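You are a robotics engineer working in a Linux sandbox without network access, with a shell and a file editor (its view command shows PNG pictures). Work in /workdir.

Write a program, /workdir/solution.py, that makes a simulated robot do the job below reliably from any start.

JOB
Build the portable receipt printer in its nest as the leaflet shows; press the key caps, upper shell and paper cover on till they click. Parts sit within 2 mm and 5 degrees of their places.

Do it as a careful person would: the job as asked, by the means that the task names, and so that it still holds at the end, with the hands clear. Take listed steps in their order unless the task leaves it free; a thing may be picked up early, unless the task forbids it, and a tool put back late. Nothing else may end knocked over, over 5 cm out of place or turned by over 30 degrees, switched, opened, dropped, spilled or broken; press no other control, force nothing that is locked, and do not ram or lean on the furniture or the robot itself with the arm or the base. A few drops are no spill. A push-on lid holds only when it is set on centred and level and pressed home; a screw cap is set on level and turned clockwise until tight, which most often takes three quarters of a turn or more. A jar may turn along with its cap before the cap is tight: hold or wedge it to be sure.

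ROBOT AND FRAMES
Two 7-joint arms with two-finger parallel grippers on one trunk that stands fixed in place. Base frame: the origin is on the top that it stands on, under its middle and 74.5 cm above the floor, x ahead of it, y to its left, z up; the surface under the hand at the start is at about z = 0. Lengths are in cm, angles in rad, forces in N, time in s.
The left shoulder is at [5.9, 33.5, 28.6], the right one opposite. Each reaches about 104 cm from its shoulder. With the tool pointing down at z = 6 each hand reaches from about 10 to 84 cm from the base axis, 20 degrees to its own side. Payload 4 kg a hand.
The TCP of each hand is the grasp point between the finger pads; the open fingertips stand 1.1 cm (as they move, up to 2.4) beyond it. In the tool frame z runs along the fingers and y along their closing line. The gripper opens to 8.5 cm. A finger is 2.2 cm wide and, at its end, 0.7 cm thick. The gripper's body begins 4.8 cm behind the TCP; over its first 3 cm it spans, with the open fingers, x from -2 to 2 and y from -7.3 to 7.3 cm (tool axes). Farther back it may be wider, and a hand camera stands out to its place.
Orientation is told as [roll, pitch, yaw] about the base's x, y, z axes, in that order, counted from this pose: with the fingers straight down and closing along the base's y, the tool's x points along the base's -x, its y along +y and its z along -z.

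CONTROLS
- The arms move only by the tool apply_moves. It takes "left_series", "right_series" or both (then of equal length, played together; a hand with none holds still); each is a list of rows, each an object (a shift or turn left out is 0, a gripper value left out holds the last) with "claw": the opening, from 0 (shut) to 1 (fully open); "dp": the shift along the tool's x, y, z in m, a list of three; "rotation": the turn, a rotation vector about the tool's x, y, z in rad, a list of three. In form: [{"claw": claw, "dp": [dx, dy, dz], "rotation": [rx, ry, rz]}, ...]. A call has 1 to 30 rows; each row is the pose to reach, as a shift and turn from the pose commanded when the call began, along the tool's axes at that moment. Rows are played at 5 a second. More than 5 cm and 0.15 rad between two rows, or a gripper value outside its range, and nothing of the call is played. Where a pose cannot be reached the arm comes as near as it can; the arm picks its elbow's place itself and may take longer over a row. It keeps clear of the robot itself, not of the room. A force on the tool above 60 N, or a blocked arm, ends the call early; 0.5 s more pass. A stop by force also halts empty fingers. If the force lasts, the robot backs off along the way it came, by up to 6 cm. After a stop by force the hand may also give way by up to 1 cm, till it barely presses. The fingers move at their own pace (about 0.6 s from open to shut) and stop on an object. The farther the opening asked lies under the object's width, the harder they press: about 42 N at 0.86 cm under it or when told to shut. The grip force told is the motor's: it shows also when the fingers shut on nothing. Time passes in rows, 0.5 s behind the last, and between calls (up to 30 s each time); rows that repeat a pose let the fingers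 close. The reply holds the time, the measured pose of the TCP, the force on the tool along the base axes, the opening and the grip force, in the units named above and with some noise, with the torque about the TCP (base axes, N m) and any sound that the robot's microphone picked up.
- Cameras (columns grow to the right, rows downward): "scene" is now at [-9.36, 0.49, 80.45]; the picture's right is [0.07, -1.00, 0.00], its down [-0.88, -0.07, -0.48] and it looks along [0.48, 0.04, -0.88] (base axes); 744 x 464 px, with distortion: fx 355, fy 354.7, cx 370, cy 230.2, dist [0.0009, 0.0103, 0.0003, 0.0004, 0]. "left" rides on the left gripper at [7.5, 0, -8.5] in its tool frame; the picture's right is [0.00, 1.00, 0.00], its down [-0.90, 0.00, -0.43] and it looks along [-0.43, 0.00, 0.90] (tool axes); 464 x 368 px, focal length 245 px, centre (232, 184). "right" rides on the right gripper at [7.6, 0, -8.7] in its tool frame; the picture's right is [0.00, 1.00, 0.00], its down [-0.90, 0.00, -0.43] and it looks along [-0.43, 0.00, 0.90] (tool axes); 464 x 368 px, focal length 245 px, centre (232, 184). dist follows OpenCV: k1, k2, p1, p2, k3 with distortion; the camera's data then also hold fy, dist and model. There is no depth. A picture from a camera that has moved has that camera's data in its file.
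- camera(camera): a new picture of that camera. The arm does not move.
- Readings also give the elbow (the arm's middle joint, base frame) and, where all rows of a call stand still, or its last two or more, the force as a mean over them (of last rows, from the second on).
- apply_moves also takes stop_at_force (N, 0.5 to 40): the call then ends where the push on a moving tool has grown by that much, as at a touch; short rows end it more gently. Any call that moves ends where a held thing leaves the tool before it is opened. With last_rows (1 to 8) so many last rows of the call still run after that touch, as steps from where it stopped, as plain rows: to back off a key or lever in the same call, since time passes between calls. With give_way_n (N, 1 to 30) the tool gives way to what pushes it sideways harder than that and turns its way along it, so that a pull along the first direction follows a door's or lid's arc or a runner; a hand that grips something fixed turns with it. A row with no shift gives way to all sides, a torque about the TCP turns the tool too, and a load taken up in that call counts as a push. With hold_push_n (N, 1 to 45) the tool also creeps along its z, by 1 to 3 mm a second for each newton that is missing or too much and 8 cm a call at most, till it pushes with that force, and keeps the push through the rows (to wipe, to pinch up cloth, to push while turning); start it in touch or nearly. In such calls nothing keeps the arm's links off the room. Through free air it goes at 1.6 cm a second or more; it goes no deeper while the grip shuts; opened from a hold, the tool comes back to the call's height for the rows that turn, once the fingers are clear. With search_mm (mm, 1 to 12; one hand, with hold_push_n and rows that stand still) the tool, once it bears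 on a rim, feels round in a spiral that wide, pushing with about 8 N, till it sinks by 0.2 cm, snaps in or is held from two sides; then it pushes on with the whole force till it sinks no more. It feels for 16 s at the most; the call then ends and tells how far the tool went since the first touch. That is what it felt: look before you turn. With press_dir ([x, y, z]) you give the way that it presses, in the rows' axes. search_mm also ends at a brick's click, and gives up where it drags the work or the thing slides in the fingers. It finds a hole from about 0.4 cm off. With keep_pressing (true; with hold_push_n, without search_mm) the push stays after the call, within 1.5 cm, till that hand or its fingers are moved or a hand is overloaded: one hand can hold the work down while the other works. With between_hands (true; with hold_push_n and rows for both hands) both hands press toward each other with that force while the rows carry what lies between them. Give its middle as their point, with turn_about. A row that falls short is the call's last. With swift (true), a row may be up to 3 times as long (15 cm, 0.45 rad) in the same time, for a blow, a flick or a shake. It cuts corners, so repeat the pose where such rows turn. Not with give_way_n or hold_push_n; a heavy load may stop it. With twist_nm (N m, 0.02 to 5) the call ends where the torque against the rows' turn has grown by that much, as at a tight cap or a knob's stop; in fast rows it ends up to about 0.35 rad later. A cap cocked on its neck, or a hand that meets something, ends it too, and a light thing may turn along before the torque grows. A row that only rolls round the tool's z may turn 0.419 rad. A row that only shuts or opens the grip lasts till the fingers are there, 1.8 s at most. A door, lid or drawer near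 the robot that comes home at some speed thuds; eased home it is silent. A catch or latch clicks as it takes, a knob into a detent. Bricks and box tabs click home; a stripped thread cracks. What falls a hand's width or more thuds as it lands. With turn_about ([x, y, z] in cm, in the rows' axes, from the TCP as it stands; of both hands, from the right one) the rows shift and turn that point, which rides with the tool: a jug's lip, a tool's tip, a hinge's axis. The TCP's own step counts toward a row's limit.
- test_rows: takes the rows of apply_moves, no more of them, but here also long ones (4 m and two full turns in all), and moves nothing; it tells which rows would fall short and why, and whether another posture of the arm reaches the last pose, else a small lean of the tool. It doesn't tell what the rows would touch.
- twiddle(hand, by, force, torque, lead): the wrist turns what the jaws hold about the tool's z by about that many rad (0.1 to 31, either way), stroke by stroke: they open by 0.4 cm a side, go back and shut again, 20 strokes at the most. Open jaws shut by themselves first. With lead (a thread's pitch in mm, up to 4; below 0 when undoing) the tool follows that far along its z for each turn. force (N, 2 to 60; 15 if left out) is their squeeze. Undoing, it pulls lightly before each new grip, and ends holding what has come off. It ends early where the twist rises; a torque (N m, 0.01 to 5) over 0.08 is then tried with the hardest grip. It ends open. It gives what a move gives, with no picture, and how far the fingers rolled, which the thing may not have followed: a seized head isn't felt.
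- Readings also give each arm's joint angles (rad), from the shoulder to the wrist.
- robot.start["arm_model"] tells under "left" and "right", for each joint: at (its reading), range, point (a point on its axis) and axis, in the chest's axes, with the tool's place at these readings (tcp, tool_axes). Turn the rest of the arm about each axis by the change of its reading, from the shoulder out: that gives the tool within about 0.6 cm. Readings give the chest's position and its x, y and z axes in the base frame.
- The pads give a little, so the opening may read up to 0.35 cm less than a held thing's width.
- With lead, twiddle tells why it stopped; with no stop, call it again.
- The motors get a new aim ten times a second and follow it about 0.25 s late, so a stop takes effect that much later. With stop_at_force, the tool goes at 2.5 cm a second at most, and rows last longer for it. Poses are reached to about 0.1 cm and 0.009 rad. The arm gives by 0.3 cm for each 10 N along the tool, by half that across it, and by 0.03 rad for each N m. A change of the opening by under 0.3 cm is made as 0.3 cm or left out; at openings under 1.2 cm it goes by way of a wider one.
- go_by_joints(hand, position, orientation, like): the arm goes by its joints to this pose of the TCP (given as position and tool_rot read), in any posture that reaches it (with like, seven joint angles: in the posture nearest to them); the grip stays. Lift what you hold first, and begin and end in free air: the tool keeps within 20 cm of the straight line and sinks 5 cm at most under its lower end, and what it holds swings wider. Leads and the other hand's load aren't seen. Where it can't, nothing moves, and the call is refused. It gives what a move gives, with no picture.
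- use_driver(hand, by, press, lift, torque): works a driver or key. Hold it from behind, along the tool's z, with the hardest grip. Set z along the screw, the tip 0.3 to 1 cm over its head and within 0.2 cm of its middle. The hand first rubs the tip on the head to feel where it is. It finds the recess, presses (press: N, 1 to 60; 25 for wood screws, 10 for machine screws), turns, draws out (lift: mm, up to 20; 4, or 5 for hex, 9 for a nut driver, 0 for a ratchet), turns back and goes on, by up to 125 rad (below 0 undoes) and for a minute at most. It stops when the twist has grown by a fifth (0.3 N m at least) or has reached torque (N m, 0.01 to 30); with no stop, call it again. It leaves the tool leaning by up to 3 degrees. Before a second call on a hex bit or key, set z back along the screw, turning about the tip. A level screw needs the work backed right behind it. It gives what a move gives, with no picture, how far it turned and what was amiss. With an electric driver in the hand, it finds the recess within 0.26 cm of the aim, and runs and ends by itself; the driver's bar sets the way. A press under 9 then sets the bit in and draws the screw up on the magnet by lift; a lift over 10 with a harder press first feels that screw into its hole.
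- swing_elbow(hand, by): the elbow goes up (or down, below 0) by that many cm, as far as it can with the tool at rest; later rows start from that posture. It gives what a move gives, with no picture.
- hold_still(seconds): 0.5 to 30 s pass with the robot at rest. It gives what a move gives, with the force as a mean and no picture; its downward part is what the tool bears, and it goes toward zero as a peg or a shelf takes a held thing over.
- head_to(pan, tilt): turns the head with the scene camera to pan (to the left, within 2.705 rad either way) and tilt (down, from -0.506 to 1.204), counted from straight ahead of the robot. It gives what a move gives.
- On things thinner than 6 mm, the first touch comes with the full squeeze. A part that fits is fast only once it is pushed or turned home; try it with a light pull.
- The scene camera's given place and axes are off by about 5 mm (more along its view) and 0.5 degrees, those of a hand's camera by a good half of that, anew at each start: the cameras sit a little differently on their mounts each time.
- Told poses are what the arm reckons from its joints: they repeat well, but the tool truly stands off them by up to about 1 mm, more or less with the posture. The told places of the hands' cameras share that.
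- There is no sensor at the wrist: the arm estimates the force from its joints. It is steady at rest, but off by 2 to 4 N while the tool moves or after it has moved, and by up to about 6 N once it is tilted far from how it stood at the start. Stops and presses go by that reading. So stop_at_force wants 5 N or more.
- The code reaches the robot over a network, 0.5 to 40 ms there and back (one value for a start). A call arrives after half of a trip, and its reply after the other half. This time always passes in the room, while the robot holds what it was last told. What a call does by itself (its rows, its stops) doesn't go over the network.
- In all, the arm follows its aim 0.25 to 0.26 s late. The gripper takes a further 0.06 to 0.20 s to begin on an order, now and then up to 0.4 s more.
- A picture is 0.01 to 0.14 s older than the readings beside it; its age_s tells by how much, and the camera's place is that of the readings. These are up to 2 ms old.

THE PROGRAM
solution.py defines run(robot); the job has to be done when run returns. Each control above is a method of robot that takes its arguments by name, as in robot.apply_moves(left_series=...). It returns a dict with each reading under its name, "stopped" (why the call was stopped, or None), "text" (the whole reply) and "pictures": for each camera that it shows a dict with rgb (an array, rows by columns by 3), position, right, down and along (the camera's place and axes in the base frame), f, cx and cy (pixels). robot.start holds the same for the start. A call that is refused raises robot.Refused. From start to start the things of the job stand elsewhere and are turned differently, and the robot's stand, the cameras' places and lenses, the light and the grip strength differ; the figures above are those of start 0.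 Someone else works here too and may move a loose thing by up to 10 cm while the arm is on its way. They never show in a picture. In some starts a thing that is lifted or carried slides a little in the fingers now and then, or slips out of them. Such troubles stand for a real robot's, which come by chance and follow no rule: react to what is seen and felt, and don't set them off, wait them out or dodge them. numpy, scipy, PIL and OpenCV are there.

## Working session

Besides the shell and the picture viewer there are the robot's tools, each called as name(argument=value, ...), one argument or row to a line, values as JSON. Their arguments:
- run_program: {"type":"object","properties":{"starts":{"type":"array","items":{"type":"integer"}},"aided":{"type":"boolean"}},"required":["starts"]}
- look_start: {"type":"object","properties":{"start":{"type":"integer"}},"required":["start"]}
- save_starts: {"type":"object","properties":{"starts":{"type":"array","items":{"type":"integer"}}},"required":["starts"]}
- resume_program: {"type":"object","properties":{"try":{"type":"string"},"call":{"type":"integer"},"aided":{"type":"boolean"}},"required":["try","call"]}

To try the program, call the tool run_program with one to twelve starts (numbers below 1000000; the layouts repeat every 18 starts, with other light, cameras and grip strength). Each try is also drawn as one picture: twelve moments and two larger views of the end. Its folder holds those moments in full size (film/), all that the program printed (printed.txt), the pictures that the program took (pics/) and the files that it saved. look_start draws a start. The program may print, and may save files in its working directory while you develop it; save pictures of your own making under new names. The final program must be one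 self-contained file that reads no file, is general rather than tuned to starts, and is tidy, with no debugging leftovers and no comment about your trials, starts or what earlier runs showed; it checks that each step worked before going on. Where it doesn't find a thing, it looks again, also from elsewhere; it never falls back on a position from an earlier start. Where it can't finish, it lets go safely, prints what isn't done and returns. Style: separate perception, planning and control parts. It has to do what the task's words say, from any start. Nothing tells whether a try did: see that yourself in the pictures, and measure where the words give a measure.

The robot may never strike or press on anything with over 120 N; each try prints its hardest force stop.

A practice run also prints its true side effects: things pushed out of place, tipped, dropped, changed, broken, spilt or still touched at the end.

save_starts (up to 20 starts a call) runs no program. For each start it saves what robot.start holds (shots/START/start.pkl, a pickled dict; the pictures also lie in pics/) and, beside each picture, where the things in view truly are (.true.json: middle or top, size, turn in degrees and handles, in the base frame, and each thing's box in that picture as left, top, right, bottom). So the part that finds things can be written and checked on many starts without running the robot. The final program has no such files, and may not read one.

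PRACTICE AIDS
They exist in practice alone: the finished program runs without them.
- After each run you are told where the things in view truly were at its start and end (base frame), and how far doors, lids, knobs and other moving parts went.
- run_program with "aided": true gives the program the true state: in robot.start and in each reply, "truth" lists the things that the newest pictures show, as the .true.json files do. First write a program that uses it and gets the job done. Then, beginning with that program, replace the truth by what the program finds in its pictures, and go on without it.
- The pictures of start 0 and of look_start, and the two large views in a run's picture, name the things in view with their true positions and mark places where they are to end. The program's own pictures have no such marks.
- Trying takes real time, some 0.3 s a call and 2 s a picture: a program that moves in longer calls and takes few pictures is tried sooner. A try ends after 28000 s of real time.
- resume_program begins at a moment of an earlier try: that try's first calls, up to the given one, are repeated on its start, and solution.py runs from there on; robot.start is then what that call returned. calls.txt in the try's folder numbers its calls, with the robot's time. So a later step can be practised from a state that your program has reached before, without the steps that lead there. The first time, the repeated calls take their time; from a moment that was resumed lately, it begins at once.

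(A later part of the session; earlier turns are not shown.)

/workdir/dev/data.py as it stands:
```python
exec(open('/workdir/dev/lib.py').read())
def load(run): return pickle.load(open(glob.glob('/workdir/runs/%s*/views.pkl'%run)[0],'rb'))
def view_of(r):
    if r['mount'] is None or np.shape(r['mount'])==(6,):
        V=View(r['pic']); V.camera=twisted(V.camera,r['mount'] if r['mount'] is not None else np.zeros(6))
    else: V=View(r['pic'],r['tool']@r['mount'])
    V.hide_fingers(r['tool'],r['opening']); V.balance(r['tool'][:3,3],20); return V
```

```bash
cd /workdir && awk '/==== battery/{p=1} /==== printer/{p=0} p' runs/024_start194/log.txt | head -48 | cut -c1-190 | sed 's/press=\[[^]]*\]//'
```

```text
==== battery at call 99
next_part battery
approach battery 
park right 
  [101] 145.2 r n9  [44.2, -21.23, 24.1] yaw 2.41 F [2.8, 2.4, 0.7] o 8.51 j 0.8 0.3 0.7 -0.8  
  [103] 150.0 l n21  [29.19, 0.9, 10.61] yaw -1.58 F [1.1, 1.6, -0.7] o 8.51 j 1.6 0.7 1.1 -1.7  
  [104] picture left #22
      fit nest q0.75 n256 [-0.03  0.01  0.04] [ 0.1 -0.1 -0.2]  | guess 
      fit lower shell q0.79 n173 [0.   0.   0.01] [ 0. -0. -0.] vs truth [-0.03  0.08 -0.25] -0.1 | guess [-0.03  0.08 -0.26] -0.1
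  [106] 153.1 l n11  [33.08, 40.09, 8.96] yaw -1.62 F [0.3, 0.7, -1.6] o 8.51 j 0.5 0.5 1.0 -0.5  
  [107] picture left #23
      best battery q0.68 n30 [33.08 40.02  0.  ] vs truth [-0.02  0.02 -0.05] -1.5
      best battery q0.68 n30 [33.08 40.02  0.  ] vs truth [-0.02  0.02 -0.05] -1.4
      fit battery q0.68 n30 [ 0.02 -0.03  0.  ] [-0.  -0.  -1.4] vs truth [-0.02  0.02 -0.05] -1.4 | guess [ 0.02  0.04 -0.05] -0.0
take battery left cost 2.7 grip [0.   0.   1.15 1.57 3.7 ] open 5.5 tilt 0.00 final True
  [108] 154.9 l n4  [33.11, 40.08, 5.86] yaw -1.65 F [0.1, 0.1, 0.9] o 5.52 j 0.4 0.6 0.8 -0.3  
  [109] picture left #24
      fit battery q0.53 n30 [-0.05  0.01  0.01] [ 0.  -0.   1.6] vs truth [-0.01  0.06 -0.04] 0.2 | guess [-0.02  0.02 -0.05] -1.5
  [110] 156.6 l n5 stop_=8 [33.03, 40.06, 3.39] yaw -1.65 F [-0.1, 0.3, 2.0] o 5.52 j 0.3 0.6 0.7 -0.2  
  [111] 158.4 l n2  [33.04, 40.04, 3.39] yaw -1.65 F [-0.5, 0.2, 1.3] o 3.72 j 0.3 0.6 0.7 -0.2  
  [112] 159.9 l n5  [33.03, 40.06, 9.97] yaw -1.65 F [0.4, 1.6, -1.6] o 3.72 j 0.5 0.4 1.0 -0.5  
insert battery left cost 2.7 grip [0.   0.   1.15 1.57 3.7 ] open 5.5 tilt 0.00 final True
  [114] 162.3 l n8  [29.64, 11.1, 9.91] yaw -1.57 F [1.3, 0.2, -0.4] o 3.67 j 1.5 0.6 1.1 -1.5  
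  [115] 164.8 l n10  [29.64, 1.11, 5.6] yaw -1.57 F [-0.4, 2.3, 1.2] o 3.67 j 1.6 0.8 1.0 -1.6  
  [116] 166.8 l n10 stop_=6 [29.68, 1.09, 4.97] yaw -1.57 F [0.2, 2.4, 1.9] o 3.67 j 1.6 0.8 0.9 -1.6 stopped in row 7 (left hand): FORCE 
  [117] 173.5 l n2 hold_=8  searc=3 [29.6, 0.93, 4.98] yaw -1.58 F [1.7, 2.9, 0.3] o 3.67 j 1.6 0.8 0.9 -1.6 stopped in row 2 (left hand
      lowered False [-0.17  0.01 -0.55] [-0.1  0.2  0.4]
  [118] 175.0 l n5  [29.63, 0.95, 10.0] yaw -1.58 F [-0.5, 0.5, -1.1] o 3.67 j 1.6 0.7 1.0 -1.7  
  [120] 176.5 l n4  [29.6, 11.05, 9.95] yaw -1.57 F [-0.5, 0.8, -1.0] o 3.67 j 1.5 0.6 1.1 -1.5  
  [121] 179.0 l n10  [29.57, 1.06, 5.67] yaw -1.57 F [-0.2, 1.1, -1.4] o 3.67 j 1.6 0.8 0.9 -1.7  
  [122] 180.8 l n10 stop_=6 [29.61, 1.05, 4.97] yaw -1.57 F [0.5, 1.8, 0.7] o 3.67 j 1.6 0.8 0.9 -1.6 stopped in row 6 (left hand): FORCE 
  [123] 187.7 l n2 hold_=8  searc=6 [29.48, 0.97, 4.97] yaw -1.58 F [0.6, 0.8, 0.3] o 3.67 j 1.6 0.8 0.9 -1.6 stopped in row 2 (left han
      lowered False [-0.13 -0.11 -0.54] [-0.7 -0.2  0.4]
  [124] 189.2 l n5  [29.48, 0.92, 10.02] yaw -1.58 F [-0.3, 3.5, -3.8] o 3.67 j 1.6 0.7 1.0 -1.7  
   TROUBLE in insert the battery does not go into its place
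free_hands 
set_down left
  [126] 191.3 l n6  [31.85, 15.99, 9.99] yaw -1.57 F [-1.1, 2.2, -0.3] o 3.67 j 1.4 0.5 1.1 -1.3  
  [127] 193.2 l n7  [31.85, 16.09, 4.58] yaw -1.57 F [0.9, 0.7, 1.8] o 3.67 j 1.2 0.6 0.9 -1.2  
  [128] 194.7 l n8 stop_=6 [31.82, 16.03, 3.93] yaw -1.58 F [-0.7, -0.1, 0.7] o 3.67 j 1.2 0.7 0.8 -1.1 stopped in row 5 (left hand): FORCE 
  [129] 197.0 l n6  [31.8, 16.11, 9.02] yaw -1.57 F [2.1, 0.9, -1.0] o 8.51 j 1.3 0.5 1.0 -1.3  
next_part battery
approach battery 
  [131] 198.7 l n5  [29.65, 1.07, 10.47] yaw -1.56 F [-1.6, 2.5, 1.6] o 8.51 j 1.6 0.7 1.0 -1.8  
  [132] picture left #25
      fit nest q0.80 n255 [ 0.07 -0.03  0.03] [ 0. -0.  0.]  | guess 
      fit lower shell q0.81 n172 [0.01 0.   0.01] [ 0. -0.  0.] vs truth [-0.05 -0.01 -0.25] -0.1 | guess [-0.05  0.   -0.26] -0.1
  [134] 200.6 l n5  [31.75, 16.09, 8.99] yaw -1.56 F [-1.4, 1.5, 1.4] o 8.51 j 1.3 0.5 1.0 -1.3  
```

```bash
cd /workdir && awk '/==== red cap/{p=1} /==== green/{p=0} p' runs/024_start183/log.txt | grep -B14 -A12 "TROUBLE" | cut -c1-170 | sed 's/press=\[[^]]*\]//'; grep -n "====\|^find\|look_round" runs/024_start193/log.txt | cut -c1-60 | tr '\n' ';'
```

```text
      fit red cap q0.78 n19 [ 0.03 -0.06 -0.  ] [ 0. -0. -0.] vs truth [-0.04  0.02 -0.01] 0.0 | guess [-0.07  0.08 -0.01] 0.0
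park right 
  [169] 261.8 l n5  [16.7, -9.31, 8.94] yaw 0.39 F [-0.4, -0.5, 0.8] o 8.51 j 0.9 0.7 -0.7 0.9  
  [170] picture left #40
      best red cap q0.67 n18 [17.24 -9.07 -0.  ] vs truth [-0.06  0.03 -0.01] 0.0
      best red cap q0.67 n18 [17.24 -9.07 -0.  ] vs truth [-0.06  0.03 -0.01] 0.0
      fit red cap q0.73 n18 [-0.01  0.01 -0.  ] [ 0. -0.  0.] vs truth [-0.06  0.03 -0.01] 0.0 | guess [-0.04  0.02 -0.01] 0.0
take red cap left cost 8.1 grip [0.  0.6 0.3 0.  1.3] open 3.1 tilt 0.00 final False
  [171] 266.1 l n5  [16.63, -9.26, 5.16] yaw 0.39 F [-0.9, 0.7, -0.7] o 3.17 j 0.9 0.8 -0.6 0.9  
  [172] picture left #41
      fit red cap q0.77 n18 [0.01 0.01 0.  ] [ 0. -0.  0.] vs truth [-0.05  0.04 -0.01] 0.0 | guess [-0.06  0.03 -0.01] 0.0
  [173] 267.7 l n5 stop_=8 [16.72, -9.28, 2.7] yaw 0.39 F [0.8, -1.2, 0.1] o 3.17 j 0.9 0.8 -0.6 0.8  
  [174] 269.8 l n2  [17.05, -10.16, 2.79] yaw 0.39 F [7.0, -14.4, 0.0] o 0.77 j 0.9 0.8 -0.6 0.8  
  [175] 271.7 l n2  [16.94, -10.39, 2.78] yaw 0.39 F [1.2, 0.6, 1.0] o 3.14 j 0.9 0.8 -0.6 0.8  
   TROUBLE in take the fingers did not close on the red cap as they should
free_hands 
  [176] 273.3 l n5  [16.81, -9.48, 8.94] yaw 0.39 F [0.0, -0.5, -1.2] o 3.14 j 0.9 0.7 -0.7 0.9  
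next_part red cap
approach red cap 
  [178] 283.4 l n25  [16.63, -9.3, 8.99] yaw -2.75 F [-0.6, 1.1, 0.6] o 8.51 j 1.4 0.6 0.2 -1.6  
  [179] picture left #42
      best red cap q0.83 n19 [ 15.17 -11.07  -0.  ] vs truth [-0.03  0.13 -0.01] 0.0
      best red cap q0.00 n0 [0. 0. 0.] 
      fit red cap q0.12 n13 [-0.12 -0.06  0.  ] [ 0. -0.  0.] vs truth [ 1.92  2.07 -0.01] 0.0 | guess [ 2.04  2.13 -0.01] 0.0
  [181] 286.4 l n10  [23.16, -5.97, 12.5] yaw -1.58 F [-0.5, -0.3, -0.5] o 8.51 j 1.5 0.5 0.5 -2.4  
  [182] picture left #43
      fit nest q0.77 n357 [ 0.05 -0.01  0.02] [ 0.   0.  -0.1]  | guess 
55:find lower shell;65:find jack;81:look_round ;297:find display;325:==== lower shell at call 172;356:==== jack at call 190;358:find jack;362:look_round ;401:==== battery at call 214;434:==== printer module at call 233;467:==== board at call 253;499:==== red cap at call 271;529:==== green cap at call 288;559:==== display at call 306;616:==== upper shell at call 337;654:==== roll at call 361;683:==== cover at call 378;
```

```bash
cd /workdir && sed -n '1,20p;65,100p' runs/024_start193/log.txt | cut -c1-150; sed -n '356,385p' runs/024_start193/log.txt | cut -c1-150;  awk '/==== upper shell/{p=1} p' runs/024_start169/log.txt | head -34 | cut -c1-200
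```

```text
overview 14s
      nest [31.71  0.87]  1
      leaflet [52.2   1.92] vs truth [-2.49  0.04 -0.01] 1.1 1
      yellow bin [64.78 52.6 ] vs truth [-1.01 -0.42 -0.04] 0.1 2
      black bin [ 66.14 -48.43] vs truth [ 0.34  0.57 -0.05] -0.2 1
      upper shell [ 31.03 -10.66] vs truth [-0.17 -0.06 -0.02] 0.2 1
      lower shell [28.4  19.86] vs truth [-0.19 -0.24 -0.27] 0.6 1
      board [45.73 21.44] vs truth [-0.47 -0.36  0.03] -0.7 1
      battery [ 9.71 17.59] vs truth [-0.19 -0.31 -0.06] -1.3 1
      roll [ 38.2  -35.11] vs truth [-0.2  -0.01  0.  ] -2.3 1
      printer module [52.94 35.03] vs truth [-0.67 -0.2  -0.04] 0.7 1
      cradle [ 31.69 -26.16] vs truth [-0.11 -0.16 -0.05] -3.7 1
      cover [12.35  0.92] vs truth [-0.15 -0.18 -0.02] -0.2 1
      red cap [14.32 -6.96] vs truth [-0.08 -0.16 -0.01] 0.0 1
      green cap [40.84  7.85] vs truth [-0.26 -0.15 -0.01] 0.0 2
      display [46.16  3.88] vs truth [-1.64 30.88  0.02] 10.7 4
      jack MISSING  2
  [1] 16.9 l swing_elbow  [49.91, 21.44, 27.62] yaw 0.00 F [-1.2, 0.8, 1.6] o 8.51 j 0.1 0.4 -0.2 2.8  left hand out of reach, approached as far as th
  [2] 19.4 r swing_elbow  [49.97, -21.41, 24.2] yaw 0.00 F [0.5, 1.1, 0.8] o 8.51 j 0.2 0.4 -0.1 2.8  right hand out of reach, approached as far as th
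calibrate left
find jack
view_of [ 64.12 -22.43   0.  ]
park left 
  [29] 53.4 r n15  [62.11, -25.97, 14.95] yaw 1.05 F [0.1, -0.6, 0.2] o 8.51 j 0.6 0.9 1.1 -1.7  
  [30] picture right #7
      best jack q0.34 n14 [ 53.08 -19.06  -0.  ] vs truth [  6.18 -23.16  -0.03] -125.2
view_of [ 8.57 -2.91  0.  ]
  [32] 58.4 r n16  [8.55, -2.89, 15.0] yaw 2.62 F [0.3, -0.1, -0.5] o 8.51 j 2.3 0.3 1.0 -1.5  
  [33] picture right #8
      best jack q0.34 n18 [-1.42 -4.17  0.  ] vs truth [-48.32  -8.27  -0.02] 121.9
      fit red cap q0.75 n12 [0.09 0.08 0.  ] [-0.  0. -0.] vs truth [ 0.06  0.   -0.01] 0.0 | guess [-0.03 -0.07 -0.01] 0.0
      best cover q0.82 n24 [12.49  1.1   0.  ] vs truth [-0.01  0.   -0.01] -0.1
      best cover q0.82 n24 [12.49  1.1   0.  ] vs truth [-0.01  0.   -0.01] -0.1
withdraw [31.81  1.   -0.  ]
park right 
  [35] 63.1 r n13  [45.95, -33.04, 24.01] yaw 1.13 F [1.4, 1.0, 0.0] o 8.51 j 0.9 0.5 1.3 -1.4  
look_round 
  [36] head_to {'pan': 0.020989958470887794, 'tilt': 1.15}
  [37] picture scene #9
overview 3s
      jack MISSING  4
view_of [-17.    -6.95   0.  ]
  [38] 68.5 r n1  [45.96, -33.03, 24.01] yaw 1.13 F [1.3, 1.1, 0.0] o 8.51 j 0.9 0.5 1.3 -1.4  
  [39] 72.0 r go_by_joints  [45.94, -33.03, 23.99] yaw 1.13 F [0.1, -0.2, -0.7] o 8.51 j 0.1 0.3 0.2 -1.9  
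  [40] 77.9 l n2  [25.83, 58.0, 16.98] yaw -0.30 F [0.9, -1.0, -0.7] o 8.51 j 0.1 0.5 1.4 -1.2  
  [41] 83.1 l go_by_joints  [25.86, 57.97, 16.97] yaw -0.30 F [1.0, -0.5, 1.1] o 8.51 j -1.2 0.2 -0.3 -2.1  
  [43] 93.0 l n30  [34.47, 3.23, 15.96] yaw 2.00 F [0.9, 2.2, 0.2] o 8.51 j 0.1 0.8 -1.3 -0.4  
  [44] 97.5 l n20  [-8.44, -11.87, 15.09] yaw -0.52 F [1.1, -0.6, 0.0] o 8.51 j 1.2 1.1 -1.5 0.9  
  [45] picture left #9
      best jack q0.31 n17 [-10.36 -20.63   0.  ] vs truth [-57.26 -24.73  -0.02] -68.9
view_of [ 64.34 -39.07   0.  ]
  [47] 100.7 r n6  [60.89, -41.06, 14.98] yaw 0.53 F [0.3, 0.5, 0.2] o 8.51 j 0.0 0.7 0.3 -2.3  
  [48] picture right #10
      best jack q0.26 n10 [ 74.68 -37.93  -0.  ] vs truth [ 27.78 -42.03  -0.03] -107.3
view_of [ 2.03 28.47  0.  ]
view_of [60.6 43.1  0. ]
==== jack at call 190
next_part jack
find jack
withdraw [31.8   1.03 -0.  ]
park right 
  [192] 351.7 r n10  [45.94, -33.04, 24.02] yaw 2.24 F [0.8, 1.6, 1.1] o 8.51 j -0.4 0.3 -0.6 -1.1  
look_round 
  [193] head_to {'pan': 0.021604021785699867, 'tilt': 1.15}
  [194] picture scene #51
overview 3s
      jack [46.45  4.02] vs truth [-0.45 -0.08 -0.03] 8.8 3
view_of [46.45  4.02  0.  ]
  [196] 358.5 r n10  [46.36, 4.08, 15.0] yaw -3.14 F [0.0, -0.8, 0.7] o 8.51 j 0.4 0.8 -0.7 -1.1  
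  [197] picture right #51
      best jack q0.00 n0 [0. 0. 0.] 
      best jack q0.81 n17 [46.85  4.13 -0.  ] vs truth [-0.05  0.03 -0.03] 2.9
      fit green cap q0.80 n21 [-0.08  0.1  -0.  ] [-0. -0.  0.] vs truth [-0.02 -0.   -0.01] 0.0 | guess [ 0.06 -0.1  -0.01] 0.0
approach jack 
  [199] 361.8 r n6  [26.18, 0.94, 9.95] yaw 3.14 F [0.0, -1.1, 0.9] o 8.51 j 0.6 0.6 -0.7 -1.6  
  [200] picture right #52
      fit nest q0.80 n205 [-0.01  0.    0.02] [ 0.1 -0.1  0.2]  | guess 
      fit lower shell q0.86 n139 [-0.01 -0.01  0.  ] [0.  0.  0.1] vs truth [-0.01  0.01 -0.26] 0.3 | guess [ 0.   -0.   -0.26] 0.2
  [202] 364.9 r n11  [46.95, 3.69, 8.95] yaw 1.79 F [0.5, 0.8, -0.2] o 8.51 j 0.6 0.8 -0.3 -2.3  
  [203] picture right #53
      best jack q0.68 n15 [46.85  4.17  0.  ] vs truth [-0.05  0.07 -0.02] 1.1
      best jack q0.68 n15 [46.85  4.17 -0.  ] vs truth [-0.05  0.07 -0.03] 1.3
      fit jack q0.68 n15 [ 0.05 -0.01  0.  ] [ 0.  -0.  -1.6] vs truth [-0.05  0.07 -0.03] 1.3 | guess [-0.05  0.03 -0.03] 2.9
      fit green cap q0.79 n20 [-0.07  0.13 -0.  ] [-0.  0. -0.] vs truth [-0.01  0.02 -0.01] 0.0 | guess [ 0.06 -0.1  -0.01] 0.0
take jack right cost 3.1 grip [-0.45  0.    0.55  1.57  1.3 ] open 3.1 tilt 0.00 final True
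  [204] 367.8 r n4  [46.96, 3.72, 5.47] yaw 1.77 F [0.5, 0.9, 0.8] o 3.15 j 0.6 0.9 -0.3 -2.3  
==== upper shell at call 214
next_part upper shell
approach upper shell 
park left 
  [216] 313.5 l n11  [36.47, 42.49, 12.96] yaw -2.63 F [-2.4, 0.6, 1.5] o 8.52 j 0.1 0.3 0.5 0.1  
   TROUBLE in approach no hand can get at the upper shell
free_hands 
next_part upper shell
approach upper shell 
park left 
  [218] 320.6 l n13  [-1.38, 64.13, 12.98] yaw -1.13 F [1.2, -0.4, 1.8] o 8.52 j -1.1 0.4 1.0 0.4  
  [220] 322.3 r n6  [-17.2, -5.82, 8.97] yaw -2.00 F [-1.9, 2.7, 0.5] o 8.52 j 2.7 0.5 0.3 -1.5  
  [221] picture right #54
      best upper shell q0.82 n113 [-12.66  -7.33   0.02] vs truth [0.04 0.07 0.01] 1.2
      best upper shell q0.82 n113 [-12.66  -7.33   0.02] vs truth [0.04 0.07 0.01] 1.2
      fit upper shell q0.82 n113 [ 0.01 -0.07  0.02] [-0.1  0.  -0.1] vs truth [0.04 0.07 0.01] 1.2 | guess [-0.03  0.1  -0.01] 1.3
park left 
  [223] 326.2 r n2  [-17.11, -5.84, 9.01] yaw -2.00 F [-2.5, 2.6, 0.5] o 8.52 j 2.7 0.5 0.3 -1.5  
  [224] picture right #55
      best upper shell q0.81 n114 [-12.64  -7.34   0.02] vs truth [0.06 0.06 0.01] 1.2
      best upper shell q0.81 n114 [-12.64  -7.34   0.03] vs truth [0.06 0.06 0.02] 1.2
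      fit upper shell q0.81 n114 [-0.   -0.02  0.01] [-0.1 -0.   0. ] vs truth [0.06 0.06 0.02] 1.2 | guess [0.04 0.07 0.01] 1.2
  [226] 335.4 r n30  [11.75, -7.39, 13.8] yaw 1.02 F [-2.3, 1.3, -0.1] o 8.52 j 0.4 0.9 -1.6 1.8  
  [227] 336.9 r n5  [26.52, 3.18, 12.84] yaw 0.78 F [-2.3, 0.9, 0.0] o 8.52 j 0.3 1.0 -1.4 1.9  
  [228] picture right #56
      fit nest q0.79 n370 [ 0.05 -0.06  0.03] [ 0.1 -0.   1.2]  | guess 
      fit lower shell q0.80 n93 [-0.01  0.02  0.  ] [-0.  -0.   0.1] vs truth [-0.01  0.05 -0.26] 0.9 | guess [-0.03  0.06 -0.26] 0.8
  [229] 339.3 r n2  [26.52, 3.2, 17.06] yaw 0.78 F [-1.7, 2.6, -0.5] o 8.52 j 0.3 1.0 -1.5 1.9  
  [230] 342.8 r go_by_joints  [26.53, 3.2, 17.07] yaw 0.78 F [-1.3, -0.2, 0.0] o 8.52 j 0.8 0.4 -0.4 2.7  
park left 
park left 
   TROUBLE in approach no hand can get at the upper shell
free_hands 
next_part upper shell
```

```bash
cd /workdir && cat dev/test_plan.py; ls dev shots | tr '\n' ' '
```

```text
exec(open('/workdir/dev/data.py').read())
def layout(k):
    th={}
    for j in (k+36,k):
        for cam in ('left','right','scene'):
            try: T=json.load(open('/workdir/shots/%d/pics/000_%s.true.json'%(j,cam)))
            except FileNotFoundError: continue
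            th.update({NAMES[t['name']]:true_pose(t) for t in (T['things'] if isinstance(T,dict) else T)})
    S=pickle.load(open('/workdir/shots/%d/start.pkl'%k,'rb'))
    if 'nest' not in th:
        V=View(S['pictures']['scene']); V.balance(np.array([25.,0,0]),45); th['nest']=sightings(V,'nest',{})[0][1]
    th['nest'][2,3]=0
    return S,th
if __name__=='__main__':
  for k in map(int,sys.argv[1:]):
    S,th=layout(k); P=Planner(S,th); out=[]
    P.bench.bare[:]=1; P.bench.supports+=[p[:3,3] for n,p in th.items() if n not in TALL]
    for n in STEPS:
        if n in th:
            t0=time.time(); se=P.seatings(n); d=sorted(P.direct(n,th[n],se),key=first)
            if not d or d[0].cost>6:
                s=P.staged(n,se) if se else []
                f=lambda p:'%.1f %s w%.1f t%.2f'%(p.cost,p.side[0],p.grip.width,np.arccos(min(1,-p.hold[2,2])))
                out.append('%s %s seat %s direct %s staged %s %.0fs'%(n,th[n][:2,3].round(0),f(min((p[0] for p in se),key=first)) if se else 'NONE',f(d[0]) if d else '-',f(s[0]) if s else 'NONE',time.time()-t0))
        else: out.append(n+' unseen')
        st=SHAPES[n].seat; th[n]=th[st.host]@st.pose
    print(k,'\n    '.join(out),flush=True)
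dev: ba.py bal.py base.py bundle.pkl bundle.py cal17.pkl cfg.py cmp.py crops.py data.py flat.py kin0.py lib.py mk.sh mot0.py names.py p_cmp.py p_probe.py p_track.py picfile.py pics.py rect.py rep.py sheet.py show.sh stats_spot.py sum.sh tail.py test_far.py test_far.sh test_near.py test_near.sh test_plan.py tomo.py track.py truthviews.py why.py zoom.py  shots: 0 1 10 11 12 13 14 15 16 17 2 3 36 37 38 39 4 40 41 42 43 44 45 46 47 48 49 5 50 51 52 53 59 6 61 7 8 9 
```

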